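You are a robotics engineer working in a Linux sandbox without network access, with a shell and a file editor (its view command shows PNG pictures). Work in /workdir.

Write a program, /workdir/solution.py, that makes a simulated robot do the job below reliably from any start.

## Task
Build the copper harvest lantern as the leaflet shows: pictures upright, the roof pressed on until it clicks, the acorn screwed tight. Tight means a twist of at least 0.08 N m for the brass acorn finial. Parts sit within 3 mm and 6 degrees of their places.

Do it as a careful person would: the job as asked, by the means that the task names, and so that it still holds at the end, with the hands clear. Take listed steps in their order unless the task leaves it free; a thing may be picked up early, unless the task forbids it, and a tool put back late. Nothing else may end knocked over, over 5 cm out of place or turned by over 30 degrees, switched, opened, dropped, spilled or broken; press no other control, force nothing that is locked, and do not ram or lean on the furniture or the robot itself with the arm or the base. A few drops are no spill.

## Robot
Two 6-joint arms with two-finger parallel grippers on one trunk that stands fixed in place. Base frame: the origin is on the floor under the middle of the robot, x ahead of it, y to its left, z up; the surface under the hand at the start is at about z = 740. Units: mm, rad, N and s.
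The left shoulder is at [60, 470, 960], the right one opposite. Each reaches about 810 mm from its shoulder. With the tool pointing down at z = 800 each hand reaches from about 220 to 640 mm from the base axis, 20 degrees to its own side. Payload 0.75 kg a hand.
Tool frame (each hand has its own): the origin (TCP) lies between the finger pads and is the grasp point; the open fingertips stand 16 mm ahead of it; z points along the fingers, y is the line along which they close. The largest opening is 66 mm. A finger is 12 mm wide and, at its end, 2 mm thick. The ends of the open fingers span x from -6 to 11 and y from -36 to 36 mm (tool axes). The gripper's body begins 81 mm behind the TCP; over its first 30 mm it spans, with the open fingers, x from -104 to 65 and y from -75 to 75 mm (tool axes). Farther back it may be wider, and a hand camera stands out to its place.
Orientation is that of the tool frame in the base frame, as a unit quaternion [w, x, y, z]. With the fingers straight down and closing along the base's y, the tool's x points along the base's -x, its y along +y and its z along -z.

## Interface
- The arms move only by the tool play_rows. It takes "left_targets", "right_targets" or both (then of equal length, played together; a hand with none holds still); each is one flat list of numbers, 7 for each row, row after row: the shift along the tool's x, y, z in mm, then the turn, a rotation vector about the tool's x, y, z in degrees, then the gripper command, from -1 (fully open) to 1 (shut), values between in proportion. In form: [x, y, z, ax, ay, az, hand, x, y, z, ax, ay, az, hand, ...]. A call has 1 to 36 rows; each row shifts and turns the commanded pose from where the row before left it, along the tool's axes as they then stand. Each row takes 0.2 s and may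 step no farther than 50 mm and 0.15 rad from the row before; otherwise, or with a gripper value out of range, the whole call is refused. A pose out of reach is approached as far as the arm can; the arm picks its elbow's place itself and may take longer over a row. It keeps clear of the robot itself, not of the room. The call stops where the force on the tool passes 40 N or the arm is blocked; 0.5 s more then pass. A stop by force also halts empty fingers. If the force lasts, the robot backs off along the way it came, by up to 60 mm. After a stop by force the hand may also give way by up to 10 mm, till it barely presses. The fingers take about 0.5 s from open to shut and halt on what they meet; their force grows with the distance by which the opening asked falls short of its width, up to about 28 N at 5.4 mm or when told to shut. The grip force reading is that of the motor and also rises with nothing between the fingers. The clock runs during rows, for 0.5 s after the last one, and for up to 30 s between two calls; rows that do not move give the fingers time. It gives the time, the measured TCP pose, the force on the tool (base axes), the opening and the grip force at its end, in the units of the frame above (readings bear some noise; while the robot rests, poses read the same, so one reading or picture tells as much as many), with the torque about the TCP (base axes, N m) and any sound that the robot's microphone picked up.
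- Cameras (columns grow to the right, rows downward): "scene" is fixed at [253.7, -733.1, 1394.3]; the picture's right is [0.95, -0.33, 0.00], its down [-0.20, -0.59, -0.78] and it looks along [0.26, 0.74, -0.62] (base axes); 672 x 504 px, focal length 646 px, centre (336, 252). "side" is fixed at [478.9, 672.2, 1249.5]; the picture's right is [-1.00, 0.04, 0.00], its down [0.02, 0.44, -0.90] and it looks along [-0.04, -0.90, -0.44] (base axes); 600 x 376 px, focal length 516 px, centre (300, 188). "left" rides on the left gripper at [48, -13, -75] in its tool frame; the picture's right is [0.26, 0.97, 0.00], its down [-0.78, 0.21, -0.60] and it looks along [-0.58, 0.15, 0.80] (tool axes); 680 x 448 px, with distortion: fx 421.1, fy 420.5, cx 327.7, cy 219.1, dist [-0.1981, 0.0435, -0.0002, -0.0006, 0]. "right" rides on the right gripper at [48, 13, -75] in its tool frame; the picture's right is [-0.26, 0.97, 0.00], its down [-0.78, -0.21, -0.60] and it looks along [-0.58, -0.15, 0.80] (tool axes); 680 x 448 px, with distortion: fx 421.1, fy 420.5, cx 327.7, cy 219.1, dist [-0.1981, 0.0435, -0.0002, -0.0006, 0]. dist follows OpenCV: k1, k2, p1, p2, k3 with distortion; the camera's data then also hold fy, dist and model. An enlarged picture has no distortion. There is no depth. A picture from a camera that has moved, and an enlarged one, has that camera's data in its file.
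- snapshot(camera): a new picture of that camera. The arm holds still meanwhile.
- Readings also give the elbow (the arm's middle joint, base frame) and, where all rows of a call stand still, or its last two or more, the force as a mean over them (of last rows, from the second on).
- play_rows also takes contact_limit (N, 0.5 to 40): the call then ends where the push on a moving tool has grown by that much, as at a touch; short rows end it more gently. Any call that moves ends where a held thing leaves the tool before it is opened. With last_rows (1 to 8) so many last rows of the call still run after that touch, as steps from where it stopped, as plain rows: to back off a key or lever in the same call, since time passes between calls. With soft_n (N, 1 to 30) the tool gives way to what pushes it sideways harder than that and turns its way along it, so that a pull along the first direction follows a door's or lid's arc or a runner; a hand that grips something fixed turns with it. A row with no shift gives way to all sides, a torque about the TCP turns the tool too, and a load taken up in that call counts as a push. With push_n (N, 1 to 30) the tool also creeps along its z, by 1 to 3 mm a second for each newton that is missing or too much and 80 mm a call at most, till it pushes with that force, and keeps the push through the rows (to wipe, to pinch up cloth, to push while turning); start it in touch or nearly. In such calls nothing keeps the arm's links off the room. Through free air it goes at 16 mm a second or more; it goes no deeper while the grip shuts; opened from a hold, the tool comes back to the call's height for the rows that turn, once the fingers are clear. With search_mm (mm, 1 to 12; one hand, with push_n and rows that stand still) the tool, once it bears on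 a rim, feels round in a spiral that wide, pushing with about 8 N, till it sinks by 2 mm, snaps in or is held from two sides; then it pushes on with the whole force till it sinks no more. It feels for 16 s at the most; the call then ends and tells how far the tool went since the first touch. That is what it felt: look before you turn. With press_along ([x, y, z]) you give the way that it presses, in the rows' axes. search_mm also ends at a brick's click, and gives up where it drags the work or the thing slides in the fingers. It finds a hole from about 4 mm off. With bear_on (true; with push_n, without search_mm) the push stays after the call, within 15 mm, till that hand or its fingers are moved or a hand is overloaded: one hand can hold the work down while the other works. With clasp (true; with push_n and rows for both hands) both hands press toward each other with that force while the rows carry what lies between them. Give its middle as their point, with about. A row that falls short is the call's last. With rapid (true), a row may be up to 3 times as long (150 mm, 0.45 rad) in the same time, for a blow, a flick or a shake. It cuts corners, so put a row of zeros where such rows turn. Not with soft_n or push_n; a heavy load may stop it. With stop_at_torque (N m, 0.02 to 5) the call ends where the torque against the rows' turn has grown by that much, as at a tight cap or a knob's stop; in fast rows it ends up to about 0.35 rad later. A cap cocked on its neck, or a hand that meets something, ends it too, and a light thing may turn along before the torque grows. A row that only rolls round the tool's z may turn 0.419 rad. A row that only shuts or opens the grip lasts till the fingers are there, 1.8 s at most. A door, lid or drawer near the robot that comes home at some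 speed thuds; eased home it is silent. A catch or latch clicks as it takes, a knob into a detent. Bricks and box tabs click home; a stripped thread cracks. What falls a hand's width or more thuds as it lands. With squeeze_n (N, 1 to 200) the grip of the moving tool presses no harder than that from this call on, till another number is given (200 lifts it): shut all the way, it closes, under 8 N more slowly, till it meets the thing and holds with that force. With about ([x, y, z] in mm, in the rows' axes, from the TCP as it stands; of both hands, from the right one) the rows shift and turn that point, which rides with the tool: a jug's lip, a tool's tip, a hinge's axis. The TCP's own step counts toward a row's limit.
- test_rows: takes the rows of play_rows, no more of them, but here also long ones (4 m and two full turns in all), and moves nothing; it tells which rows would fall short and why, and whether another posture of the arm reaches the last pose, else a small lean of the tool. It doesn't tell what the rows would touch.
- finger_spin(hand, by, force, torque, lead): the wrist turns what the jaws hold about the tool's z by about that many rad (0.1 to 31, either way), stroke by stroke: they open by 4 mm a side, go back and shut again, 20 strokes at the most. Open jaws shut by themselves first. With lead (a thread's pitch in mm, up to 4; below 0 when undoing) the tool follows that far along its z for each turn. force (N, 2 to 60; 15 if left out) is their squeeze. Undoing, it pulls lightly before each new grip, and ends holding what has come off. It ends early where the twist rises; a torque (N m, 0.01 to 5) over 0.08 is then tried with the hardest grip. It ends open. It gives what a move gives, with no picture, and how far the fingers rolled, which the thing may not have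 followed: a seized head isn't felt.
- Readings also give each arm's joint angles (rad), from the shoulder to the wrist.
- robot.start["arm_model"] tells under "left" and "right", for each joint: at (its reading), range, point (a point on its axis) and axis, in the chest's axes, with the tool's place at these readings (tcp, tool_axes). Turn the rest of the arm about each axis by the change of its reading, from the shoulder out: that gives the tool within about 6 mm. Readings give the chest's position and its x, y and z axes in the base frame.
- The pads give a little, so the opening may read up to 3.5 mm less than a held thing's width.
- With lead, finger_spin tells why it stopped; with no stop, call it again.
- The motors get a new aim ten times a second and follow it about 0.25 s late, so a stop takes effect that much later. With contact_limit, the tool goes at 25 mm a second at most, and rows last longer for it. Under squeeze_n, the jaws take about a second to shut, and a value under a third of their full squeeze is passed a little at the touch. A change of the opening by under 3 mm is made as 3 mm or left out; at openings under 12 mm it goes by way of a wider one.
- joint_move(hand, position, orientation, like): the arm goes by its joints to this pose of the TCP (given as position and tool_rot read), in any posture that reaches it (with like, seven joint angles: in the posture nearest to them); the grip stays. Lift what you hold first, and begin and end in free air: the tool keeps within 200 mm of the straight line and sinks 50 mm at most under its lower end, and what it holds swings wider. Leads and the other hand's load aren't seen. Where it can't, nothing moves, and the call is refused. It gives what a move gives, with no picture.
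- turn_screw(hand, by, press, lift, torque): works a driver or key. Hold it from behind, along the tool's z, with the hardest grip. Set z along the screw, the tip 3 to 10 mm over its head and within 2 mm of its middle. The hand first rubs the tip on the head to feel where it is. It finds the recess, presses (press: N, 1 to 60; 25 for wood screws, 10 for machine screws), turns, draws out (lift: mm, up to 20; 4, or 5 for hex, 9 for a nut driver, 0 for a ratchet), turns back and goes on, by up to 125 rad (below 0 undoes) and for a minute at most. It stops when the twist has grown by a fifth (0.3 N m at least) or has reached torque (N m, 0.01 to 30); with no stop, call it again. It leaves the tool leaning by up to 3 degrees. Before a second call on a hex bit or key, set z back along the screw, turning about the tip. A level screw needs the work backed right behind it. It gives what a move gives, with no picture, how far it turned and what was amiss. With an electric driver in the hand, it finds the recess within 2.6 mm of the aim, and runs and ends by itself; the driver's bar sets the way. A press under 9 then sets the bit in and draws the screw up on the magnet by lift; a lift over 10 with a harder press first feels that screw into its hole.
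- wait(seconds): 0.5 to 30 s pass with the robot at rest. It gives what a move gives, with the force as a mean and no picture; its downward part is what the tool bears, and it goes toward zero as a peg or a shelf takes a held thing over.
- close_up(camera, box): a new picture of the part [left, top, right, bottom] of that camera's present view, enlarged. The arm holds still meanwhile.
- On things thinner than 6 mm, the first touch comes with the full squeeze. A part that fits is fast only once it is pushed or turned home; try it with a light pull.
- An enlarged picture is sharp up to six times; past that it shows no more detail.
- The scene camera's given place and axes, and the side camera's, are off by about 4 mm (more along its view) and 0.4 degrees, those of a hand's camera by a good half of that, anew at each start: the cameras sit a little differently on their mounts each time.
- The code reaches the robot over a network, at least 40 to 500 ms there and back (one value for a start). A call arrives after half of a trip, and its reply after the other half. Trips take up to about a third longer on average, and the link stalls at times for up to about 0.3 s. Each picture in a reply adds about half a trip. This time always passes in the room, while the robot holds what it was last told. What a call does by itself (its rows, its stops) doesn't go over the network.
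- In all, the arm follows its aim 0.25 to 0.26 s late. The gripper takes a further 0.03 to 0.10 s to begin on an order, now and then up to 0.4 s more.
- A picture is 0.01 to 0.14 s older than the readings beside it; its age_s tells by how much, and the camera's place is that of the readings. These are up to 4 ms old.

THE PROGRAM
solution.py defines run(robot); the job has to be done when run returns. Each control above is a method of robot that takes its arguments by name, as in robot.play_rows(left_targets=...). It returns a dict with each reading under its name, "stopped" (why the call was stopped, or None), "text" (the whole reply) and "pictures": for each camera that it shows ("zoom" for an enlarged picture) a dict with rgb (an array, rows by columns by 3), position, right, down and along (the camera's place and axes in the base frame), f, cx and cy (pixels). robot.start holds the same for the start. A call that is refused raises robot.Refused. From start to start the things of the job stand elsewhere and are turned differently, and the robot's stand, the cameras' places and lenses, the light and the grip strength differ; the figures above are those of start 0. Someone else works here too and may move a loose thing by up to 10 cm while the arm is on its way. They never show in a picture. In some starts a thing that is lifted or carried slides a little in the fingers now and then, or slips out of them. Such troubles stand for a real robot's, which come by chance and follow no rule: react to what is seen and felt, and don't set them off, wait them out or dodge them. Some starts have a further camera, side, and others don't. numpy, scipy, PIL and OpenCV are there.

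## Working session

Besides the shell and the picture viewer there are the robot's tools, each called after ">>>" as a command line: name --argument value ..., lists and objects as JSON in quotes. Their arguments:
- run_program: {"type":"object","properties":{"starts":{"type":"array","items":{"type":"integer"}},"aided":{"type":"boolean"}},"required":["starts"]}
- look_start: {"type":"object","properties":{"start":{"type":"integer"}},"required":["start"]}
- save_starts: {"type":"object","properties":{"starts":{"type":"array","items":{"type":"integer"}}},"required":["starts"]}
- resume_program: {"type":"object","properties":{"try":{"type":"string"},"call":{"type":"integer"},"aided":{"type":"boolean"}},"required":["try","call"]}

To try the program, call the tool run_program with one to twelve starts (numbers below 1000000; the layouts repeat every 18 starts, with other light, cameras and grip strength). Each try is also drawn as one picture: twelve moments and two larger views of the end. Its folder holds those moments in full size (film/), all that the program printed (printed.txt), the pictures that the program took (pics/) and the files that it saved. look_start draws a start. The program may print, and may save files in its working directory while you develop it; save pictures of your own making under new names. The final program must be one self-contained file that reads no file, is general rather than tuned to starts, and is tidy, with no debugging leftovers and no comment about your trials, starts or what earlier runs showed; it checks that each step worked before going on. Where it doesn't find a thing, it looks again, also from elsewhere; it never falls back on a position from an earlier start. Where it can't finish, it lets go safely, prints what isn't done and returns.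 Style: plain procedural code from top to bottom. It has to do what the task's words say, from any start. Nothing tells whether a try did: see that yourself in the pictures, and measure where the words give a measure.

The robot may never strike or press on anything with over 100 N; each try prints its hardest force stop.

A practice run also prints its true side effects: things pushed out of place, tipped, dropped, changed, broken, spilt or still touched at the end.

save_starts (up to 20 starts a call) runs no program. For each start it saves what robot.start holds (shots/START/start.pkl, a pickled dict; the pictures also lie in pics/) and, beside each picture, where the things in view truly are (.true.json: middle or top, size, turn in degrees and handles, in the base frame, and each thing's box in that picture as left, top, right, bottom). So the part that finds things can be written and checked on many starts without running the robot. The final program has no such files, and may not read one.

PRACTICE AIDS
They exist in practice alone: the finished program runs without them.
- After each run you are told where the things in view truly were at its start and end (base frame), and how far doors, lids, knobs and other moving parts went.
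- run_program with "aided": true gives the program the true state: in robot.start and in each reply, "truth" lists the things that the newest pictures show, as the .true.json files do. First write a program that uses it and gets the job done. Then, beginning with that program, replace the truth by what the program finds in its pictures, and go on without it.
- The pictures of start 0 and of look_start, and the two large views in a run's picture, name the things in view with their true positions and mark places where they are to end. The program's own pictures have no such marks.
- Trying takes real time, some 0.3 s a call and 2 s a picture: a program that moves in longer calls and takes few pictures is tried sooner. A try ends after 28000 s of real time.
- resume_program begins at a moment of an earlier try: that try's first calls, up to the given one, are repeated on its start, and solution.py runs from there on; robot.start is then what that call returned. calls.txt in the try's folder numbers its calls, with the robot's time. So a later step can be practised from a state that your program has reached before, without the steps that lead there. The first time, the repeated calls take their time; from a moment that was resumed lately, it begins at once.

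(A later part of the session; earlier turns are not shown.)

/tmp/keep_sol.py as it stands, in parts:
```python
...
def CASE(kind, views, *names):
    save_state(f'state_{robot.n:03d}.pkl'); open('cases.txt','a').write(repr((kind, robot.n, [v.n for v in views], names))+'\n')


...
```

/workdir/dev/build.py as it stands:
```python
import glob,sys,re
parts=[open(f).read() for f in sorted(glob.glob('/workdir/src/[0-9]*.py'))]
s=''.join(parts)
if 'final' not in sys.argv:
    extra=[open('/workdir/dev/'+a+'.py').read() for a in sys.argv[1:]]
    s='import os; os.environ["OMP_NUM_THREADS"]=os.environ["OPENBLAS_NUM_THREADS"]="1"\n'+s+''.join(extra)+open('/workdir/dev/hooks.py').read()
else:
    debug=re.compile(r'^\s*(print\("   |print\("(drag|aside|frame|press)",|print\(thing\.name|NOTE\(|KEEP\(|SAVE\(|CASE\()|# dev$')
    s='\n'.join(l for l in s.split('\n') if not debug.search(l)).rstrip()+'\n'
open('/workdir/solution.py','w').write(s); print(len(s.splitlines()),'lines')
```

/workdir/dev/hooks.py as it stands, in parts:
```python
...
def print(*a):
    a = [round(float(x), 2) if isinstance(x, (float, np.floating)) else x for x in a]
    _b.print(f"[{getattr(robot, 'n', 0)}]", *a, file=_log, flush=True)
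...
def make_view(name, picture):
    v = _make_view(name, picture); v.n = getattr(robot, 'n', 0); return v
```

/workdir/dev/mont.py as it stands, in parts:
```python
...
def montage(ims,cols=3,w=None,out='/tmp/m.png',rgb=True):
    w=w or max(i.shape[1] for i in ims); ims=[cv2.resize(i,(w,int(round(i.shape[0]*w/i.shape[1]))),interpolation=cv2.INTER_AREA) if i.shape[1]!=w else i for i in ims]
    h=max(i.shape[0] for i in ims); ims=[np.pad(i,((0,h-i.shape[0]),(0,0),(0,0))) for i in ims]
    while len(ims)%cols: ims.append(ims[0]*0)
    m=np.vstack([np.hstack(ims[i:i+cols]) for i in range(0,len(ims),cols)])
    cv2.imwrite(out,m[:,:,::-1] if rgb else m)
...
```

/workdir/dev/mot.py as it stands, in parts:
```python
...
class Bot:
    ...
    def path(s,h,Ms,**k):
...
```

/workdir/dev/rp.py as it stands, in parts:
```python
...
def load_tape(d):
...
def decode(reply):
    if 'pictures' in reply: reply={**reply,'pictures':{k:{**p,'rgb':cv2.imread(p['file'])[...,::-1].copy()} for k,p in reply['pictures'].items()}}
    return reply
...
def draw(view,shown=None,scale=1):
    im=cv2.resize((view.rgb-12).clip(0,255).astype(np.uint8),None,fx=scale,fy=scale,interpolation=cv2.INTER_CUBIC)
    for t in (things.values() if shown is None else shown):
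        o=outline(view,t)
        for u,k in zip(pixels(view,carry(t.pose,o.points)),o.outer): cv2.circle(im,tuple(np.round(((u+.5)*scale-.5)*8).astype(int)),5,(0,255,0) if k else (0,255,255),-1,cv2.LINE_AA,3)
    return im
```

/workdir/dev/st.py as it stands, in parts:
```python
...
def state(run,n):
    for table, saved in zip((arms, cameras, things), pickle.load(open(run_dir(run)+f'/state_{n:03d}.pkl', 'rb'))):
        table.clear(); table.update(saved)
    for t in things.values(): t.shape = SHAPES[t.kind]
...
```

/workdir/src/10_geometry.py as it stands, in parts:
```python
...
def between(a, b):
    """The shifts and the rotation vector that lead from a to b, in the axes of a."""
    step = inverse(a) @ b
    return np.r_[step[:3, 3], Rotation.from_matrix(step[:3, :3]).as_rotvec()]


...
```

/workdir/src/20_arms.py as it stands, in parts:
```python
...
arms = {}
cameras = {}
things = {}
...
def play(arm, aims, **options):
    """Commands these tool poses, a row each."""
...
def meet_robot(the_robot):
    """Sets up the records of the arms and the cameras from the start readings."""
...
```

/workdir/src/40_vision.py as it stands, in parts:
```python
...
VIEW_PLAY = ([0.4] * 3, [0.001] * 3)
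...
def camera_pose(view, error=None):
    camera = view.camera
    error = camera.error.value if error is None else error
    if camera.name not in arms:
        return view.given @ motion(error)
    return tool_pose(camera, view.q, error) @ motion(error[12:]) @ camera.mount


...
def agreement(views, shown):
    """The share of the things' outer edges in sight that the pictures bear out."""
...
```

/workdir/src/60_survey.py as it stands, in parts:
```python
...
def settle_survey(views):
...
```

View /tmp/m.png

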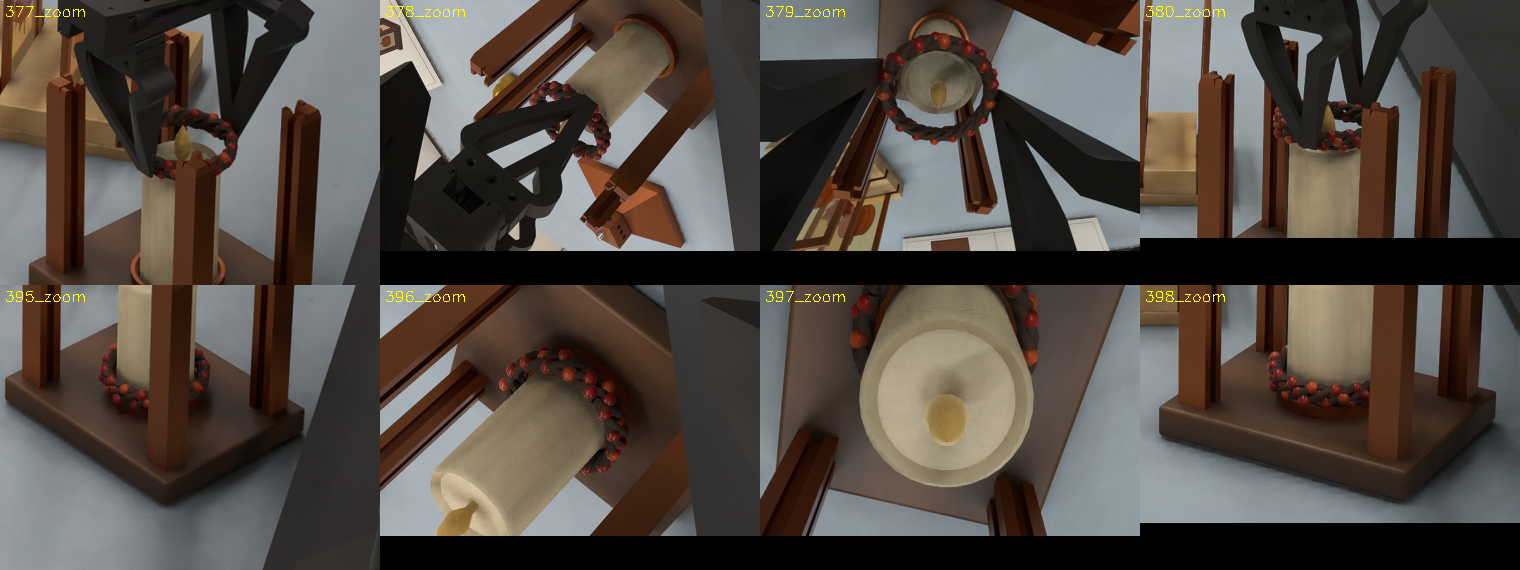

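```bash
cd /workdir && cat > dev/x_ring.py <<'EOF'


STEPS = STEPS[:3]
_attempt = attempt
def attempt(step, tries=2): return _attempt(step, tries)
_sits_at = sits_at
def sits_at(views, thing, place):
    CASE("sits", views, thing.name, place.tolist())
    return _sits_at(views, thing, place)
EOF
python3 dev/build.py keep x_ring; cat dev/case.py; cat dev/seatcol.py; grep -h "seated ring" runs/04[2-4]*/log.txt runs/039*/log.txt runs/037*/log.txt | cut -c1-150
```

```text
2605 lines
"""python3 dev/case.py RUN [n...] re-measures saved cases with the present src"""
import sys; sys.path.insert(0,'/workdir/dev')
import rp; from st import *
G=rp.__dict__
G.update(DEG=np.array([1,1,1,57.3,57.3,57.3]),CASE=lambda *a:None,KEEP=lambda v:None,NOTE=lambda s:_n.append(s),NOTES=lambda:(' | '.join(_n),_n.clear())[0])
_n=[]
def P(*a): print(*[round(float(x),2) if isinstance(x,(float,np.floating)) else x for x in a])
G['print']=P
def cases(run): return [eval(l) for l in open(run_dir(run)+'/cases.txt')]
_t={}
def open_case(run,c):
    if run not in _t: _t[run]=load_tape(run)
    state(run,c[1]); views=[]
    for n in c[2]:
        name,kw,reply=_t[run][n]; views.append(make_view(kw['camera'],list(decode(reply)['pictures'].values())[0]))
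    return views
def redo(run,c,show=False):
    views=open_case(run,c); t=time.time(); print(c[1],end=' ')
    try:
        if c[0]=='load': measure_load(arms[c[3][0]],views,things.get(c[3][1]))
        else:
            th=things[c[3][1]]; b=th.pose; locate(views,th); P('look',th.name,between(b,th.pose)*G['DEG'],agreement(views,[th]),support(views,th),G['NOTES']())
    except Trouble as e: print('TROUBLE',e)
    return views
if __name__=='__main__':
    want=[int(a) for a in sys.argv[2:]]; ims=[]
    for c in cases(sys.argv[1]):
        if not want or c[1] in want:
            vs=redo(sys.argv[1],c)
            if want: ims+=[draw(v) for v in vs]
    if ims: montage(ims)
import sys; sys.path.insert(0,'/workdir/dev')
from lodge import *
import re,case
if sys.argv[1]=='absent':
  for run in TRUE:
    vs=setup(run); o=[]
    for n,z in(('ring',COLLAR_TOP),('candle',BASE_TOP)):
        t=things[n]
        if t.astray:
            m=Record(**{**vars(t),'pose':things['frame'].pose@shift(z=z),'where':'lantern'}); bv=best_views(m,vs,4); locate(bv,m); o.append(f"{n} edges {showing(bv,m):.2f} col {own_colour(bv,m):.2f}")
    print(run,things['candle'].where,*o)
else:
  for r in sorted(glob.glob('/workdir/runs/035_*')+glob.glob('/workdir/runs/033_*')):
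    run=r.split('/')[-1]; P=palettes(run); tape=load_tape(r); o=[]
    for m in re.finditer(r'\[(\d+)\]    seated (ring|candle|acorn|roof|first wide pane|second narrow pane)',open(r+'/log.txt').read()):
        n=int(m[1]); k=min([int(f[-7:-4]) for f in glob.glob(r+'/state_???.pkl') if int(f[-7:-4])>=n],default=None)
        if k is None or k>n+3 or tape[n][0]!='close_up': continue
        ns=[]
        while tape[n][0]=='close_up': ns.append(n); n-=1
        vs=open_case(r,(0,k,ns)); t=things[m[2]]; t.palette=P[m[2]]
        for v in vs: v.play=unknown(*VIEW_PLAY)
        locate(vs,t); o.append(f"{m[2][:6]} {showing(vs,t):.2f}/{own_colour(vs,t):.2f}")
    case._t.clear(); print(run,*o,flush=True)
[202]    seated ring [ 0.4  -0.01  0.02 -0.25 -0.22  0.99] 0.64 0.41 0.63 0.95
[213]    seated ring [ 0.23  1.37  0.06  0.56 -0.17  0.05] 0.63 0.44 0.62 0.93
[167]    seated ring [ 0.24  0.18 -0.11  0.24 -0.17  0.52] 0.58 0.36 0.61 0.87
[216]    seated ring [ 0.95  0.19 -0.41  0.04 -0.09 -1.14] 0.59 0.41 0.57 1.05
[324]    seated ring [ 0.34  2.88 -0.13 -0.15  0.16  0.57] 0.34 0.2 0.26 1.45 | 0.33 0.95
[371]    seated ring [ 1.35  0.16 -0.21  0.06  0.03  0.15] 0.61 0.45 0.60 0.92
[202]    seated ring [ 0.25  0.05 -3.49 -0.1  -0.12 -0.24] 0.34 0.11 0.27 1.48 | 0.33 1.12
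[265]    seated ring [ 0.21  0.05 -3.89  0.01 -0.05 -0.1 ] 0.37 0.11 0.28 1.50 | 0.35 1.01
[338]    seated ring [-0.72  1.88 -0.38 -0.15 -0.18  0.11] 0.59 0.42 0.55 1.17 | 0.59 1.10
[201]    seated ring [ 0.23  0.42 -2.38  0.1   0.18  0.17] 0.34 0.17 0.32 0.92
[248]    seated ring [-0.01 -0.41 -0.57  0.15  0.01 -2.06] 0.62 0.4 0.63 0.87
[267]    seated ring [ 2.29  0.09 -4.49  0.18 -0.29 -1.17] 0.33 0.17 0.26 1.41 | 0.32 0.97
[347]    seated ring [ 0.21  0.11 -0.74 -0.    0.3   1.  ] 0.61 0.32 0.60 0.99
[314]    seated ring [ 0.77 -0.02 -0.35  0.05 -0.07 -0.24] 0.29 0.12 0.28 1.11
[371]    seated ring [ 0.71  0.89  1.24  0.02  0.1  -0.6 ] 0.31 0.13 0.25 1.45 | 0.30 0.83
[438]    seated ring [ 0.2   0.09 -0.33  0.65 -0.22 -1.21] 0.67 0.38 0.63 0.98
[311]    seated ring [ 1.74  0.69 -1.1  -0.04  0.1  -0.05] 0.34 0.17 0.27 1.48 | 0.33 1.12
[405]    seated ring [-0.24  0.27 -0.8  -0.16  0.04  0.37] 0.55 0.39 0.59 0.91
[378]    seated ring [-0.26 -0.37 -0.87  0.46  0.26 -1.95] 0.59 0.34 0.58 0.95
[198]    seated ring [-0.55  0.31 -1.42 -0.01 -0.3   0.31] 0.37 0.1 0.34 1.02
[292]    seated ring [ 0.31 -0.45  0.23 -0.36  0.01  0.52] 0.66 0.35 0.68 0.96
[172]    seated ring [ 0.3   1.09 -2.88 -0.05  0.03  0.05] 0.35 0.11 0.26 1.53 | 0.32 1.26 | 0.36 0.86
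[226]    seated ring [ 0.55 -0.98 -0.02 -0.23  0.19 -1.17] 0.6 0.38 0.61 0.96
[275]    seated ring [-0.09  0.32 -2.2   0.11  0.07 -0.36] 0.29 0.15 0.29 1.08
[362]    seated ring [ 0.57  0.5  -0.68 -0.27  0.11 -0.74] 0.61 0.37 0.61 1.14 | 0.65 1.00
[336]    seated ring [ 2.32 -2.15 -4.24  0.1  -0.52  0.29] 0.35 0.11 0.27 1.52 | 0.33 1.14 | 0.35 1.01
[404]    seated ring [-0.23  0.29  0.32 -0.07 -0.24  0.54] 0.63 0.37 0.62 0.99
[269]    seated ring [ 3.73  0.3  -2.32 -0.12 -0.06 -0.4 ] 0.34 0.12 0.23 1.82 | 0.32 0.93
[324]    seated ring [-0.08  0.77 -1.37 -0.26  0.07 -1.63] 0.6 0.38 0.59 1.06
[323]    seated ring [-0.93 -0.95  0.2  -0.03  0.02  0.15] 0.31 0.09 0.30 1.12
[388]    seated ring [-0.02  0.09 -0.91 -0.18 -0.2  -0.52] 0.62 0.4 0.66 0.81
[314]    seated ring [ 1.57  0.61 -4.04 -0.08 -0.35  0.27] 0.34 0.09 0.25 1.84 | 0.34 1.10
[367]    seated ring [ 0.79  0.46  0.18 -0.01 -0.39 -0.75] 0.62 0.38 0.60 0.92
[268]    seated ring [ 0.26 -2.75 -0.82  0.2   0.17 -0.46] 0.33 0.15 0.29 1.19 | 0.32 1.05
[366]    seated ring [ 0.29 -0.92 -0.21  0.02  0.06 -0.12] 0.59 0.42 0.58 0.96
[294]    seated ring [-0.18 -3.    0.08  0.32 -0.14  0.66] 0.31 0.15 0.23 1.70 | 0.31 1.01
[361]    seated ring [-0.04  0.72 -1.19  0.19  0.09 -0.95] 0.6 0.33 0.57 1.11
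[204]    seated ring [ 1.53 -1.24 -3.72 -0.18 -0.13 -0.11] 0.3 0.09 0.21 1.93 | 0.30 1.07
[256]    seated ring [-0.39 -0.19 -0.06  0.22  0.02  0.59] 0.64 0.4 0.64 0.89
[219]    seated ring [-0.19  0.28 -0.31 -0.13  0.16 -0.11] 0.61 0.44 0.61 1.06
[436]    seated ring [-0.    0.84 -0.67  0.05  0.48  0.63] 0.52 0.58 0.38 1.15 | 0.40 1.00
[256]    seated ring [-0.23  0.14 -0.37 -0.03  0.27 -2.23] 0.66 0.36 0.62 1.11 | 0.65 0.99
[350]    seated ring [ 0.02  0.4   0.04  0.18 -0.07 -0.89] 0.61 0.34 0.63 0.95
```

>>> run_program --starts '[138]'

```text
start 138: the program ran to its end; ended at 347 s after 169 calls; force stops 0; side effects: none; picture: runs/046_start138/film.png
truly, at the start (base frame, mm): copper lantern frame middle [252.0, 204.0, 804.0], turned -33.0 degrees; slim flameless candle middle [456.0, 231.0, 787.0], turned -135.0 degrees; red berry ring middle [601.0, 304.0, 746.0], turned 2.0 degrees; wide pumpkin pane middle [448.0, 12.0, 803.0], turned -93.0 degrees; wide pumpkin pane middle [372.0, 15.0, 803.0], turned -93.0 degrees; narrow leaf pane middle [410.0, 13.0, 803.0], turned -93.0 degrees; narrow leaf pane middle [334.0, 17.0, 803.0], turned -93.0 degrees; copper lantern roof middle [369.0, 450.0, 772.0], turned -173.0 degrees; brass acorn finial middle [596.0, 72.0, 752.0], turned 97.0 degrees; pane holder middle [393.0, 14.0, 752.0], turned -93.0 degrees
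truly, at the end (base frame, mm): copper lantern frame middle [252.0, 204.0, 804.0], turned -33.0 degrees; slim flameless candle middle [251.0, 204.0, 803.0], turned -170.0 degrees; red berry ring middle [564.0, 315.0, 746.0], turned 67.0 degrees; wide pumpkin pane middle [448.0, 12.0, 803.0], turned -93.0 degrees; wide pumpkin pane middle [372.0, 15.0, 803.0], turned -93.0 degrees; narrow leaf pane middle [410.0, 13.0, 803.0], turned -93.0 degrees; narrow leaf pane middle [334.0, 17.0, 803.0], turned -93.0 degrees; copper lantern roof middle [369.0, 450.0, 772.0], turned -173.0 degrees; brass acorn finial middle [596.0, 72.0, 752.0], turned 97.0 degrees
```

```bash
cd /workdir && cut -c1-200 runs/046_start138/log.txt | tail -40; sed -i 's/tries=2): return/tries=4): return/' dev/x_ring.py; python3 dev/build.py keep x_ring
```

```text
[33] STEP 0 bring the frame near
[35]    table: frame 237 0.93 | roof 314 0.98 | holde 214 0.83 | candl 173 0.80 | ring 178 0.96 | acorn 78 0.90
[35] frame right [-0.  0. -0.] inf inf [] []
[35] STEP 1 set the candle in its socket
[37]    table: frame 237 0.93 | roof 314 0.98 | holde 214 0.85 | candl 173 0.81 | ring 177 0.97 | acorn 78 0.90
[37] candle left 0 1.3
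[43]    look candle [ 0.69 -0.55  0.22  0.02 -0.05  3.74] 0.79 0.66 4 0.64 1.06
[49]    look candle [ 0.29  0.22  0.32  0.02 -0.01  3.28] 0.74 0.63 4 0.64 1.02
[52]    took 38.6 [ 1.    1.56  0.5  -0.31  0.18  0.  ] 
[59]    base [-0.62 -0.03  0.37 -0.09  0.07  0.04] 0.87 0.87 0.99
[59]    load [ 1.73  1.06  3.06  0.61 -0.04 -0.  ] 0.65 scene 0.75 right 0.84 left 0.14 side 0.88 0.58 1.21 | 0.65 1.02
[70]    base [ 0.38  0.21  0.04 -0.02 -0.04 -0.02] 0.87 0.87 0.99
[70]    load [-0.94  0.17 -0.42 -0.14 -0.1   0.01] 0.59 scene 0.62 right 0.74 left 0.13 side 0.86 0.60 0.98
[70]    over [-0.15 -0.03 -0.56 -0.13 -0.31 -0.19]
[71]    lower -1.9 [-0.79  0.    1.15 -0.12 -0.16 -0.13] [-2.5  2.4  6.7] []
[72]    lower -3 [-0.46  0.01  1.19 -0.08 -0.23 -0.09] [-2.3  2.6  8.6] []
[72]    let go [-0.46  0.01  1.19 -0.08 -0.23 -0.09]
[82]    seated candle [-0.08 -0.53 -0.29  0.57  0.4  -0.07] 0.72 0.64 0.69 1.16 | 0.72 0.88
[82] STEP 2 lay the berry ring over the candle
[84]    table: frame 222 0.93 | roof 315 0.98 | holde 232 0.84 | ring 177 0.96 | acorn 78 0.87
[84] ring left 0 7.76
[90]    look ring [-0.11 -0.24  0.03 -0.02 -0.01  1.56] 0.74 0.61 4 0.57 1.06
[98]    look ring [ 0.32 -1.33 -0.02 -0.   -0.    0.43] 0.0 0.02 4 0.02 6.29
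[98] Trouble: the ring is not where it was.
[103]    table: frame 211 0.92 | roof 314 0.98 | holde 234 0.84 | acorn 38 0.78
[134]    seated ring [ 0.66  0.04 -0.25  0.09 -0.06  0.15] 0.37 0.04 0.36 0.90
[134]    find again ring 0.54 [540.28 302.07 740.21] askew
[134] aside ring left 1 0 [560. 310. 740.] 4.83
[138]    look ring [ 4.55 -2.37 -0.23  0.02 -1.13 -7.17] 0.47 0.54 3 0.37 1.89 | 0.52 0.93 | 0.33 1.38 | 0.38 1.18 | 0.41 0.98 | 0.51 1.41 | 0.60 1.00
[144]    look ring [ 0.28 -1.02 -0.    0.04  1.27 -6.73] 0.48 0.52 3 0.47 1.76 | 0.61 0.95
[147]    took 56.8 [ 0.14  0.19  0.88 -0.16 -0.03 -0.02] 
[153]    load [ 0.03 -0.82  0.08 -0.87 -0.35 -0.14] 0.48 scene 0.34 left 0.58 side 0.39 0.47 1.42 | 0.57 1.05
[153]    put share 1.0 1
[156]    set down [-0.15  0.38  0.31  0.07 -0.04  0.03]
[165]    look ring [-0.15  0.8  -0.07 -0.   -0.01 -4.05] 0.44 0.46 3 0.44 1.91 | 0.58 1.07
[165] Trouble: the ring is not where it was.
[168] Giving up: the ring is not where it was.
[169] Not done: lay the berry ring over the candle.
[169] cpu 51
2605 lines
```

>>> run_program --starts '[138]'

```text
start 138: the program ran to its end; ended at 485 s after 251 calls; force stops 0; side effects: none; picture: runs/047_start138/film.png
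truly, at the start (base frame, mm): copper lantern frame middle [252.0, 204.0, 804.0], turned -33.0 degrees; slim flameless candle middle [456.0, 231.0, 787.0], turned -135.0 degrees; red berry ring middle [601.0, 304.0, 746.0], turned 2.0 degrees; wide pumpkin pane middle [448.0, 12.0, 803.0], turned -93.0 degrees; wide pumpkin pane middle [372.0, 15.0, 803.0], turned -93.0 degrees; narrow leaf pane middle [410.0, 13.0, 803.0], turned -93.0 degrees; narrow leaf pane middle [334.0, 17.0, 803.0], turned -93.0 degrees; copper lantern roof middle [369.0, 450.0, 772.0], turned -173.0 degrees; brass acorn finial middle [596.0, 72.0, 752.0], turned 97.0 degrees; pane holder middle [393.0, 14.0, 752.0], turned -93.0 degrees
truly, at the end (base frame, mm): copper lantern frame middle [288.0, 202.0, 804.0], turned -33.0 degrees; slim flameless candle middle [288.0, 202.0, 803.0], turned 175.0 degrees; red berry ring middle [288.0, 202.0, 768.0], turned 121.0 degrees; wide pumpkin pane middle [448.0, 12.0, 803.0], turned -93.0 degrees; wide pumpkin pane middle [372.0, 15.0, 803.0], turned -93.0 degrees; narrow leaf pane middle [410.0, 13.0, 803.0], turned -93.0 degrees; narrow leaf pane middle [334.0, 17.0, 803.0], turned -93.0 degrees; copper lantern roof middle [369.0, 450.0, 772.0], turned -173.0 degrees; brass acorn finial middle [596.0, 72.0, 752.0], turned 97.0 degrees
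```

```bash
cd /workdir && cut -c1-220 runs/047_start138/log.txt | tail -48; ls runs/047_start138 | tr '\n' ' '
```

```text
[67] Trouble: the frame is not where it was.
[72]    table: roof 315 0.98 | holde 218 0.61 | candl 176 0.83 | ring 174 0.97 | acorn 78 0.89
[102]    find again frame 0.91 [308.6  163.76 740.19] table
[102] frame left [-0.  0.  0.] 9.13 7.11 [array([0., 0., 0.]), array([-18.6 ,  36.24,   0.  ])] []
[102] drag frame left [[0.0, 0.0, 0.0], [-19.0, 36.0, 0.0]] 0.6
[106]    look frame [-0.2   0.86  0.42  0.04  0.08  0.02] 0.87 0.84 3 0.84 1.00
[114]    look frame [-0.08 -0.08  0.27  0.    0.03  0.02] 0.89 0.85 3 0.85 1.00
[118]    took 13.9 [ 0.23 -0.09  0.21 -0.17  0.15  0.1 ] 
[129]    look frame [-0.19 -0.23  0.08  0.02 -0.    0.06] 0.93 0.85 3 0.85 1.00
[129] frame left [-0.  0.  0.] 6.84 6.85 [array([0., 0., 0.]), array([0.93, 1.34, 0.  ])] []
[129] STEP 1 set the candle in its socket
[131]    table: frame 246 0.95 | roof 315 0.98 | holde 194 0.80 | candl 176 0.89 | ring 171 0.97 | acorn 78 0.87
[131] candle left 0 1.48
[137]    look candle [-0.18 -0.79 -0.07  0.   -0.01 -0.25] 0.85 0.78 4 0.77 1.04
[145]    look candle [ 0.03  0.03 -0.17 -0.02 -0.02  0.47] 0.9 0.81 4 0.80 1.03
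[148]    took 38.6 [-0.11 -0.27 -1.38  0.01  0.02  0.19] 
[155]    base [ 0.39  0.14 -0.01 -0.1  -0.02 -0.01] 0.89 
[155]    load [-0.51 -0.21  1.23  0.13  0.13 -0.03] 0.78 scene 0.78 right 0.58 left 0.71 side 0.85 0.80 1.02
[166]    base [-0.28  0.09  0.02  0.02  0.04 -0.01] 0.91 
[166]    load [ 0.71 -0.    0.49  0.05 -0.53 -0.03] 0.78 scene 0.67 right 0.74 left 0.77 side 0.75 0.81 0.97
[166]    over [ 1.69 -1.    2.35 -0.13 -0.91 -0.06]
[173]    base [0.11 0.14 0.21 0.03 0.01 0.01] 0.89 
[173]    load [-0.15  0.05 -0.29 -0.1   0.05 -0.03] 0.77 scene 0.70 right 0.79 left 0.64 side 0.78 0.83 1.03
[173]    over [-0.08 -0.   -0.49 -0.11  0.09 -0.33]
[174]    lower -1.9 [-0.83  0.13  0.47 -0.   -0.02 -0.08] [-0.7  2.2  1.6] []
[175]    lower -3 [-0.28 -0.01  0.47 -0.04 -0.14 -0.04] [-3.   2.   4.5] []
[175]    let go [-0.28 -0.01  0.47 -0.04 -0.14 -0.04]
[185]    seated candle [ 0.02 -0.17 -0.61 -0.02 -0.16 -0.41] 0.84 0.76 0.84 0.99
[185] STEP 2 lay the berry ring over the candle
[187]    table: frame 235 0.92 | roof 315 0.98 | holde 216 0.86 | ring 171 0.97 | acorn 78 0.86
[187] ring left 0 7.04
[194]    look ring [ 0.26 -0.3   0.01 -0.01 -0.01 -1.18] 0.83 0.58 4 0.57 1.09
[200]    look ring [ 0.11  0.18  0.   -0.01 -0.03  0.97] 0.86 0.59 4 0.57 1.02
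[207]    took 57.1 [-0.35 -0.18  0.47  0.13 -0.09 -0.04] 
[214]    base [-0.14  0.04  0.24  0.02 -0.05  0.04] 0.91 
[214]    load [ 0.08  0.15  0.32 -0.34  0.2   0.05] 0.56 scene 0.58 right 0.50 left 0.52 side 0.57 0.57 1.01
[225]    base [ 0.05 -0.29 -0.   -0.06 -0.    0.01] 0.92 
[225]    load [ 0.22  0.19  0.23 -0.22  0.25  0.05] 0.57 scene 0.60 right 0.55 left 0.53 side 0.53 0.58 1.06
[225]    over [ 0.17  1.47 -0.33 -0.11  0.13 -0.15]
[236]    base [0.04 0.1  0.01 0.01 0.01 0.01] 0.92 
[236]    load [-0.03  0.03  0.13 -0.26  0.27  0.03] 0.58 scene 0.53 right 0.55 left 0.58 side 0.54 0.58 1.09
[236]    over [-0.45 -0.41  0.34 -0.3   0.39  0.03]
[237]    lower 59.5 [ 1.51  0.67 57.78  0.1  -0.55 -0.06] [-1.9  2.5 -2.3] []
[238]    lower 4 [ 0.62  0.06  3.59  0.3  -0.09  0.05] [-1.7  2.4 -1.5] []
[239]    let go [ 0.14 -0.07  1.25  0.18 -0.11 -0.15]
[249]    seated ring [ 0.06 -0.18 -0.53  0.46  0.15 -0.2 ] 0.66 0.35 0.63 0.96
[251] The lantern is built.
[251] cpu 60
calls.txt cases.txt film film.png fit_067.jpg fit_155.jpg fit_166.jpg fit_173.jpg fit_185.jpg fit_214.jpg fit_225.jpg fit_236.jpg fit_249.jpg log.txt pics printed.txt solution.py state_061.pkl state_067.pkl state_106.pkl state_114.pkl state_129.pkl state_137.pkl state_145.pkl state_155.pkl state_166.pkl state_173.pkl state_185.pkl state_194.pkl state_200.pkl state_214.pkl state_225.pkl state_236.pkl state_249.pkl tape.pkl 
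```

```bash
cd /workdir && cat src/60_survey.py; cut -c1-220 runs/047_start138/log.txt | head -12; cat dev/st.py; cat dev/rp.py
```

```text
# ---------------------------------------------------------------- survey and calibration

SURVEY = np.array([[1.38, 1.0, 0.53, -1.1, 2.01, -1.78], [1.1, -0.56, 2.29, -0.71, 0.83, -1.06],
                   [0.05, -0.13, 2.26, 1.01, 1.28, -0.33], [0.09, 0.71, 1.11, 1.01, 2.09, -0.07],
                   [1.29, 0.8, 0.7, -0.3, 1.61, 1.77], [0.06, 0.69, 1.04, 0.88, 1.43, 2.45]])
TURNS = (0.0, -0.3, -0.85, 0.25)
PARTS = ("frame", "roof", "candle", "ring", "acorn")
LANDMARKS = (("frame", "frame", 0.7), ("holder", "loaded holder", 0.52), ("roof", "roof", 0.8))
IN_SLOT = ([6, 0.6, 0.4], [0.05, 0.004, 0.015])
IN_SEAT = ([3, 3, 2], [0.01, 0.01, 0.05])
ASKEW = ([6] * 3, [0.25] * 3)


def fixed_cameras():
    return [name for name in cameras if name not in arms]


def line_up(view):
    """Turns and shifts the view of an uncalibrated camera onto the things known so far."""
    points, normals = (np.vstack(parts) for parts in zip(*[outer_edges(view, thing) for thing in things.values()]))
    if len(points) < 40:
        return False
    spots, trials = pixels(view, points) - view.centre, []
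    span, roll_span = (27, 3) if view.camera.name in arms else (8, 0)
    shifts = 3 * np.array(list(product(range(-span, span + 1), repeat=2)))
    for turn in np.radians(3 * np.arange(-roll_span, roll_span + 1)):
        seen = sample(view.cooling, shifts[:, None] + spots @ spin(z=turn)[:2, :2] + view.centre)
        score = (seen * normals).sum((1, 2))
        across, down = shifts[score.argmax()] / view.focal
        trials.append((score.max(), between(np.eye(4), spin(z=turn) @ spin(down, -across))))
    view.play = unknown([12] * 3, [0.1] * 3)
    view.play.value = max(trials, key=lambda trial: trial[0])[1]
    view.pose = camera_pose(view) @ motion(view.play.value)
    fit([view], [], list(things.values()), (12, 8, 5, 3, 3))
    return agreement([view], things.values()) > 0.45


def loosen_resting(thing):
    if thing.where == "holder":
        return loosen(thing, IN_SLOT, thing.pose)
    return loosen(thing, {"lantern": IN_SEAT, "askew": ASKEW}.get(thing.where, ON_TABLE))


def find_panes(views):
    """Tells which slot of the holder has which kind of pane, and how each pane stands in it."""
    slots = {f"slot {k}": things["holder"].pose @ shift(0, y, SLOT_FLOOR) for k, y in enumerate(SLOTS)}
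    things.update({name: new_thing(name, "narrow", place, "holder") for name, place in slots.items()})
    trials = [{kind: try_places(new_thing(name, kind, place), [place], views, IN_SLOT, place) for kind in PANE_HALF}
              for name, place in slots.items()]
    trials.sort(key=lambda trial: trial["narrow"][0] - trial["wide"][0])
    for name in slots:
        del things[name]
    for trial, (kind, order) in zip(trials, product(PANE_HALF, ("first", "second"))):
        name = f"{order} {kind} pane"
        things[name] = new_thing(name, kind, trial[kind][1], "holder")


def calibrate(views, reaches):
    loose = [loosen_resting(thing) for thing in things.values()]
    for reach in reaches:
        matches = match_all(views, loose, reach)
        for _ in range(2):
            adjust(matches, loose, calibrating=True)


def find_holder(views):
    """Finds the holder together with its panes."""
    if find("holder", "loaded holder", views, 0.45):
        things["holder"] = new_thing("holder", "holder", things["holder"].pose)
        find_panes(views)


def first_calibration(views):
    """Lines each view up with the large things, which show best, and calibrates roughly on them."""
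    lined_up = []
    for view in views:
        if things and not line_up(view):
            continue
        if view.camera.name not in arms and len(things) < 2:
            for name, kind, least in LANDMARKS:
                if name not in things:
                    find(name, kind, [view], least)
        if things:
            lined_up.append(view)
    loose = [loosen(thing) for thing in things.values()]
    for slack in (20, 10, 4, 2, 1) if things else ():
        matches = match_all(lined_up, loose, 3)
        for view in lined_up:
            view.play.sigma = slack * np.hstack(VIEW_PLAY)
        for _ in range(2):
            adjust(matches, loose, calibrating=True)


def settle_survey(views):
    first_calibration(views)
    for view in views:
        view.play, view.pose = unknown(*VIEW_PLAY), camera_pose(view)
    calibrate(views, (8, 5, 3))
    things.pop("holder", None)
    find_holder(views)
    for kind in PARTS:
        if kind not in things or agreement(best_views(things[kind], views), [things[kind]]) < GOOD:
            things.pop(kind, None)
            find(kind, kind, views)
    calibrate(views, (2.5, 1.5, 1.2))


def look_around(turn=0.0):
    """Pictures of the table from the fixed cameras and, from many sides, from the free hands."""
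    free = [arm for arm in arms.values() if arm.load is None]
    for arm in free:
        go_to_rest(arm)
    views = [snapshot(name) for name in fixed_cameras()]
    for arm in free:
        for q in SURVEY + (turn, 0, 0, 0, 0, 0):
            path = route(arm, q) if clearance(arm, q) > CLEAR else None
            if path:
                expect_free(follow(arm, path))
                views.append(snapshot(arm.name))
        go_to_rest(arm)
    return views


def survey():
    """Finds all the things and calibrates the arms on them."""
    for arm in arms.values():
        arm.rest = choose_rest(arm)
    for arm in arms.values():
        high = np.r_[arm.q[0], RAISED[1:]]
        expect_free(follow(arm, swing(arm, arm.q, high, PACE) + swing(arm, high, arm.rest, PACE)))
        regain_aim(arm)
    views = []
    for turn in TURNS:
        views = views[-14:] + look_around(turn)
        settle_survey(views)
        missing = [kind for kind in (*PARTS, "holder") if kind not in things]
        if not missing:
            things["holder"].home = things["holder"].pose
            learn_colours(views)
            return
        things.clear()
    raise Trouble(f"not found: {', '.join(missing)}")


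[61] STEP 0 bring the frame near
[63]    table: frame 238 0.93 | roof 314 0.98 | holde 219 0.80 | candl 176 0.80 | ring 167 0.96 | acorn 78 0.89
[63] frame left [-0.  0.  0.] 8.59 7.09 [array([0., 0., 0.]), array([38.34, -1.55,  0.  ])] []
[63] drag frame left [[0.0, 0.0, 0.0], [38.0, -2.0, 0.0]] 0.6
[67]    look frame [-4.77  1.71  0.04  0.02 -0.   -0.03] 0.11 0.1 3 0.11 1.32 | 0.12 1.08
[67] Trouble: the frame is not where it was.
[72]    table: roof 315 0.98 | holde 218 0.61 | candl 176 0.83 | ring 174 0.97 | acorn 78 0.89
[102]    find again frame 0.91 [308.6  163.76 740.19] table
[102] frame left [-0.  0.  0.] 9.13 7.11 [array([0., 0., 0.]), array([-18.6 ,  36.24,   0.  ])] []
[102] drag frame left [[0.0, 0.0, 0.0], [-19.0, 36.0, 0.0]] 0.6
[106]    look frame [-0.2   0.86  0.42  0.04  0.08  0.02] 0.87 0.84 3 0.84 1.00
[114]    look frame [-0.08 -0.08  0.27  0.    0.03  0.02] 0.89 0.85 3 0.85 1.00
from rp import *
def state(run,n):
    for table, saved in zip((arms, cameras, things), pickle.load(open(run_dir(run)+f'/state_{n:03d}.pkl', 'rb'))):
        table.clear(); table.update(saved)
    for t in things.values(): t.shape = SHAPES[t.kind]
def tilt(T): return round(np.degrees(np.arccos(np.clip(-T[2,2],-1,1))))
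"""offline replay helpers"""
import os; os.environ["OMP_NUM_THREADS"]=os.environ["OPENBLAS_NUM_THREADS"]="1"
import glob,pickle,sys,time,json
for f in sorted(glob.glob('/workdir/src/[0-9]*.py')): exec(compile(open(f).read(),f,'exec'))
cv2.setNumThreads(1)
np.set_printoptions(precision=2,suppress=True,linewidth=200)
from mont import montage
from kin import truth
class End(Exception): pass
def run_dir(d): return d if '/' in d else sorted(glob.glob(f'/workdir/runs/{d}*'))[0]
def load_pic(f): return {**json.load(open(f[:-3]+'json')),'rgb':cv2.imread(f)[...,::-1].copy()}
def load_tape(d):
    d=run_dir(d); f=open(d+'/tape.pkl','rb'); out=[]
    while True:
        try: out.append(pickle.load(f))
        except Exception: break
    files=sorted(glob.glob(d+'/pics/*.png'),key=lambda f:int(os.path.basename(f).split('_')[0]))
    for _,_,reply in out:
        for k,p in reply.get('pictures',{}).items():
            f=next((f for f in files if k in os.path.basename(f)),None)
            if f: files.remove(f)
            p['file']=f
    return out
def decode(reply):
    if 'pictures' in reply: reply={**reply,'pictures':{k:{**p,'rgb':cv2.imread(p['file'])[...,::-1].copy()} for k,p in reply['pictures'].items()}}
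    return reply
def old_survey(st):
    d=f'/workdir/runs/01{2+(st>8)}_start{st}'
    meet_robot(Record(start=pickle.load(open(f'/workdir/shots/{st}/start.pkl','rb'))))
    fs=[f for f in sorted(glob.glob(d+'/pics/*.png')) if '/000_' not in f]
    vs=[make_view(f.split('_')[-1][:-4],load_pic(f)) for f in fs]
    return [v for v in vs if v.camera.name not in arms],[v for v in vs if v.camera.name in arms]
class Replay:
    replay=True
    class Refused(Exception): pass
    def __init__(s,d,stop=None): s.t=load_tape(d); s.n=0; s.start=decode(s.t[0][2]); s.stop=stop
    def __getattr__(s,name):
        def call(**kw):
            s.n+=1
            if s.n>=len(s.t) or s.n==s.stop: raise End('end of tape')
            nm,k,reply=s.t[s.n]
            if nm!=name: raise End(f'call {s.n}: tape has {nm}, asked {name}')
            if 'refused' in reply: raise s.Refused(reply['refused'])
            return decode(reply)
        return call
def draw(view,shown=None,scale=1):
    im=cv2.resize((view.rgb-12).clip(0,255).astype(np.uint8),None,fx=scale,fy=scale,interpolation=cv2.INTER_CUBIC)
    for t in (things.values() if shown is None else shown):
        o=outline(view,t)
        for u,k in zip(pixels(view,carry(t.pose,o.points)),o.outer): cv2.circle(im,tuple(np.round(((u+.5)*scale-.5)*8).astype(int)),5,(0,255,0) if k else (0,255,255),-1,cv2.LINE_AA,3)
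    return im
```

View /workdir/runs/046_start138/fit_070.jpg

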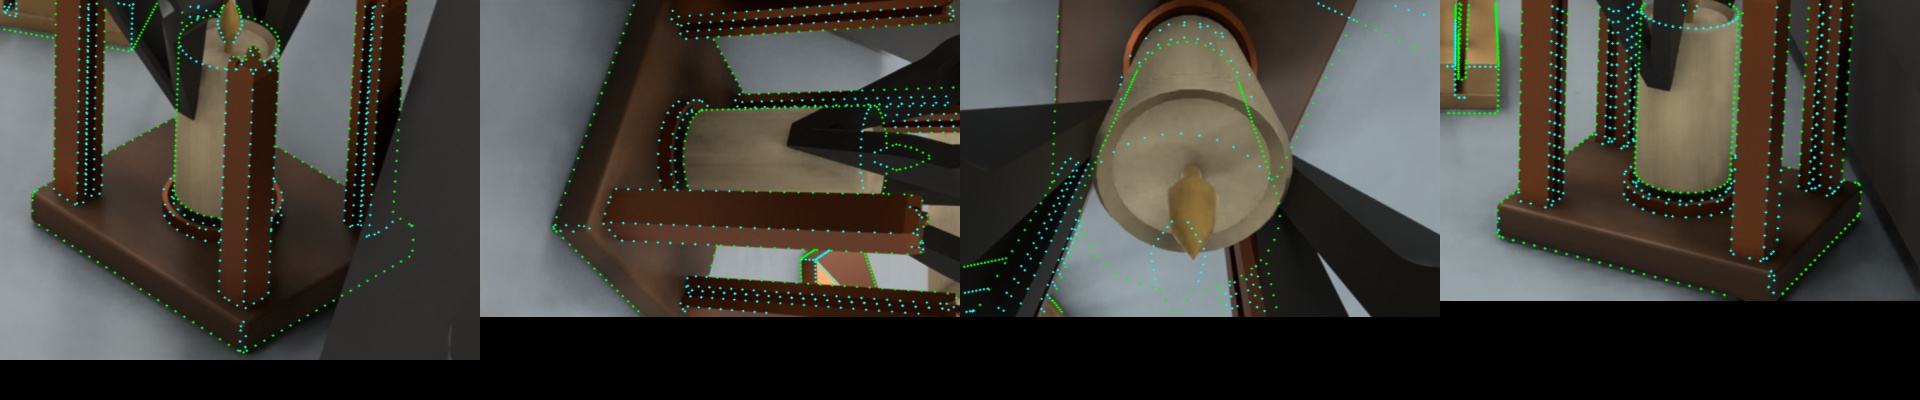

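```bash
cd /workdir && cat > dev/calq.py <<'EOF'
"""python3 dev/calq.py RUN [draw]  : first survey of a dev run again, quality per view"""
import sys; sys.path.insert(0,'/workdir/dev')
import rp; from st import *
G=rp.__dict__
def first_views(run,count=None):
    tape=load_tape(run); meet_robot(Record(start=decode(tape[0][2]))); vs=[]
    for name,kw,reply in tape[1:]:
        if name=='snapshot':
            if kw['camera']=='scene' and vs: break
            vs.append(make_view(kw['camera'],decode(reply)['pictures'][kw['camera']]))
    return vs
def report(vs,tag=''):
    print(tag,' '.join(f"{v.camera.name[0]}{agreement([v],things.values()):.2f}/{np.sqrt(np.sum((v.play.value/np.hstack(VIEW_PLAY))**2)):.0f}" for v in vs),sorted(k[:6] for k in things))
if __name__=='__main__':
    vs=first_views(sys.argv[1])
    lu=G['line_up']
    def line_up2(v):
        r=lu(v); print('  line up',v.camera.name,r,round(agreement([v],things.values()),2),v.play.value*[1,1,1,57,57,57],list(things)); return r
    G['line_up']=line_up2
    settle_survey(vs); report(vs)
    for a in arms.values(): print(a.name,a.error.value/a.error.sigma)
    if len(sys.argv)>2: montage([draw(v) for v in vs[:8]],3)
EOF
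python3 dev/calq.py 046_start138 d; python3 dev/calq.py 047_start138; grep -n "def meet_robot" -A32 src/20_arms.py; cat dev/mont.py
```

```text
  line up side True 0.92 [-14.85   1.61  14.36   0.34  -0.05  -0.48] ['frame', 'holder', 'roof']
  line up left False 0.4 [ 19.81 -12.12   5.31  -4.71   1.85   1.9 ] ['frame', 'holder', 'roof']
  line up left False 0.31 [12.19 18.38  9.42 -0.83  2.45 -3.69] ['frame', 'holder', 'roof']
  line up left False 0.31 [ 6.97  2.08 12.25 -3.6  -6.4  -6.77] ['frame', 'holder', 'roof']
  line up left False 0.28 [ 1.44  6.95 13.06 -3.67 -5.08  5.4 ] ['frame', 'holder', 'roof']
  line up left False 0.3 [-12.02   9.64   0.98   5.38  -2.34  -0.45] ['frame', 'holder', 'roof']
  line up left True 0.77 [  5.99 -17.98   6.39   3.1    1.48  -0.46] ['frame', 'holder', 'roof']
  line up right True 0.84 [  5.59 -31.48   2.43  -0.25  -0.24   0.58] ['frame', 'holder', 'roof']
  line up right True 0.84 [ -1.82 -27.78 -16.02   0.07  -0.5   -0.94] ['frame', 'holder', 'roof']
  line up right True 0.84 [-4.76 28.75 -3.31  1.83 -2.43 -0.21] ['frame', 'holder', 'roof']
  line up right True 0.74 [ -0.58  19.35 -16.72   0.92  -3.71   1.03] ['frame', 'holder', 'roof']
  line up right True 0.86 [ 5.59 17.86 10.64 -0.72 -1.34  1.07] ['frame', 'holder', 'roof']
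  line up right True 0.63 [ 16.74  -9.94 -17.08  -2.38   1.42   1.82] ['frame', 'holder', 'roof']
 s0.93/0 s0.93/0 l0.70/2 l0.18/1 l0.19/2 l0.34/3 l0.20/2 l0.75/2 r0.77/1 r0.84/1 r0.74/1 r0.87/1 r0.66/1 r0.78/1 ['acorn', 'candle', 'first ', 'first ', 'frame', 'holder', 'ring', 'roof', 'second', 'second']
left [-1.28 -0.04 -0.72 -0.53 -0.09  0.16 -0.39 -0.55 -0.18  0.78 -0.75  0.11 -0.35  0.96  1.73  1.23 -1.04 -0.01]
right [-0.12 -0.62  0.23 -0.57  0.9   0.14  0.36 -0.11 -0.67 -0.69  0.03  0.38  0.78  0.58 -0.23 -0.23  0.4   0.03]
  line up side True 0.92 [-14.85   1.61  14.36   0.34  -0.05  -0.48] ['frame', 'holder', 'roof']
  line up left False 0.43 [ 21.63 -12.02   5.19  -4.72   1.53   1.91] ['frame', 'holder', 'roof']
  line up left False 0.3 [ 9.91 17.17  8.64 -1.02  2.71 -3.59] ['frame', 'holder', 'roof']
  line up left False 0.42 [-7.62  0.15 12.59 -2.85 -2.   -4.04] ['frame', 'holder', 'roof']
  line up left False 0.32 [ 17.08 -10.97   9.23  -4.83  -6.29  -2.18] ['frame', 'holder', 'roof']
  line up left False 0.28 [-12.54  10.09   2.26   5.45  -2.29  -0.43] ['frame', 'holder', 'roof']
  line up left True 0.76 [  5.43 -18.11   6.45   3.12   1.55  -0.47] ['frame', 'holder', 'roof']
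  line up right True 0.81 [  5.31 -32.59   2.96  -0.41  -0.17   0.45] ['frame', 'holder', 'roof']
  line up right True 0.82 [ -1.91 -27.99 -16.11   0.06  -0.49  -0.89] ['frame', 'holder', 'roof']
  line up right True 0.86 [-4.61 28.58 -3.46  1.84 -2.46 -0.19] ['frame', 'holder', 'roof']
  line up right True 0.74 [ -1.19  19.36 -16.98   0.93  -3.66   0.98] ['frame', 'holder', 'roof']
  line up right True 0.88 [ 4.58 17.58 11.62 -0.78 -1.17  1.1 ] ['frame', 'holder', 'roof']
  line up right True 0.68 [ 17.03  -8.72 -16.58  -2.27   1.34   1.78] ['frame', 'holder', 'roof']
 s0.92/0 s0.91/0 l0.75/1 l0.19/1 l0.15/2 l0.52/3 l0.15/2 l0.82/1 r0.82/1 r0.82/1 r0.73/0 r0.83/1 r0.75/1 r0.80/1 ['acorn', 'candle', 'first ', 'first ', 'frame', 'holder', 'roof', 'second', 'second']
left [-1.51 -0.31 -0.62 -0.35 -0.71  0.25 -0.62  0.04 -0.31  0.78 -0.75  0.04 -0.11  0.84  1.89  0.24 -1.99 -0.  ]
right [-0.11 -0.59  0.28 -0.61  0.99  0.15  0.37 -0.19 -0.65 -0.69  0.04  0.39  0.71  0.52 -0.08 -0.32  0.36  0.03]
217:def meet_robot(the_robot):
218-    """Sets up the records of the arms and the cameras from the start readings."""
219-    global robot
220-    robot = the_robot
221-    for table in (arms, cameras, things, sounds):
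222-        table.clear()
223-    for name, side in (("left", -1), ("right", 1)):
224-        error = unknown([6] * 3, [0.006] * 3, [0.015, 0.008, 0.008], [0.05] * 3, [3] * 3, [0.004] * 3)
225-        arms[name] = Record(name=name, side=side, shoulder=np.array([60.0, -470.0 * side, 960.0]), error=error,
226-                            bias=np.zeros(6), friction=FRICTION.copy(), asked=WIDEST, load=None, table=None)
227-    take_readings(robot.start)
228-    for name, picture in robot.start["pictures"].items():
229-        if name in arms:
230-            arm = cameras[name] = arms[name]
231-            tool = links(arm, np.array(robot.start["arm_model"][name]["at"])[JOINTS])[2]
232-            arm.mount = pose((47.8, 12.8 * arm.side, -75), (inverse(tool) @ picture_pose(picture))[:3, :3])
233-            arm.offset = pose(picture["position"] - (tool @ arm.mount)[:3, 3])
234-            lose_aim(arm)
235-        else:
236-            cameras[name] = Record(name=name, error=unknown([6, 6, 10], [0.008] * 3), table=None,
237-                                   eye=np.array(picture["position"]))
238-    arms["left"].other, arms["right"].other = arms["right"], arms["left"]
239-
240-
import sys,pickle,cv2,numpy as np,glob
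def montage(ims,cols=3,w=None,out='/tmp/m.png',rgb=True):
    w=w or max(i.shape[1] for i in ims); ims=[cv2.resize(i,(w,int(round(i.shape[0]*w/i.shape[1]))),interpolation=cv2.INTER_AREA) if i.shape[1]!=w else i for i in ims]
    h=max(i.shape[0] for i in ims); ims=[np.pad(i,((0,h-i.shape[0]),(0,0),(0,0))) for i in ims]
    while len(ims)%cols: ims.append(ims[0]*0)
    m=np.vstack([np.hstack(ims[i:i+cols]) for i in range(0,len(ims),cols)])
    cv2.imwrite(out,m[:,:,::-1] if rgb else m)
if __name__=='__main__':
    d=pickle.load(open(glob.glob(f'/workdir/runs/{sys.argv[1]}*/data.pkl')[0],'rb'))
    idx=eval(sys.argv[2]) if len(sys.argv)>2 else range(len(d['pics']))
    print([(i,p['cam'],p['tag']) for i,p in enumerate(d['pics'])] if len(sys.argv)<3 else len(d['pics']))
    montage([d['pics'][i]['rgb'] for i in idx],int(sys.argv[3]) if len(sys.argv)>3 else 3,int(sys.argv[4]) if len(sys.argv)>4 else None)
```

```bash
cd /workdir && cat > /tmp/a.py <<'EOF'
import sys; sys.path.insert(0,'/workdir/dev')
from calq import *
vs=first_views('046_start138'); raw=[v.pose for v in vs]
state('047_start138',61)
for a in arms.values(): print(a.name,a.error.value/a.error.sigma, np.degrees(a.error.value[6:12]))
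for v,p in zip(vs,raw):
    v.camera=cameras[v.camera.name]; print(v.camera.name, between(p,camera_pose(v))*[1,1,1,57,57,57])
    v.pose=camera_pose(v)
montage([draw(v) for v in vs[2:8]],3,500)
EOF
python3 /tmp/a.py
```

```text
left [-0.92  0.12  0.03 -0.23  0.05  0.14 -0.35  0.5  -0.9   0.73 -0.61  0.13 -1.52  0.76  1.4   0.89 -0.42 -0.01] [-0.3   0.23 -0.41  2.08 -1.75  0.38]
right [-0.4  -0.31  0.21 -0.41  0.81  0.18  0.44  0.06 -0.76 -0.69  0.03  0.4   0.7   0.56 -0.06 -0.29  0.38  0.03] [ 0.38  0.03 -0.35 -1.97  0.1   1.15]
scene [ 3.78  3.33 -0.04 -0.31  0.18  0.03]
side [-4.65 -0.95 -0.3  -0.07  0.29 -0.08]
left [ 2.61  5.05  9.58 -2.18  0.9   0.84]
left [-0.33  7.87  8.21 -2.18  1.37 -1.68]
left [-2.08  3.22  6.86 -2.22 -1.21 -2.24]
left [ 0.24  0.21  6.96 -1.72 -2.45 -0.98]
left [ 1.21 -1.58 -0.31  2.67 -0.34 -1.18]
left [ 2.17  3.62  1.19  2.78  1.16 -0.12]
right [ 6.03  0.35 -7.26  1.62 -1.4   1.23]
right [-1.76 -0.1  -5.05  0.73 -0.6  -0.82]
right [-2.29 -3.15 -3.49  0.55 -1.84 -1.  ]
right [-0.51 -3.67  0.38  0.11 -2.82  0.42]
right [-0.08 -1.25 -2.57 -1.37  0.22  1.26]
right [ 3.09 -0.52  2.81 -1.11  1.11  1.49]
```

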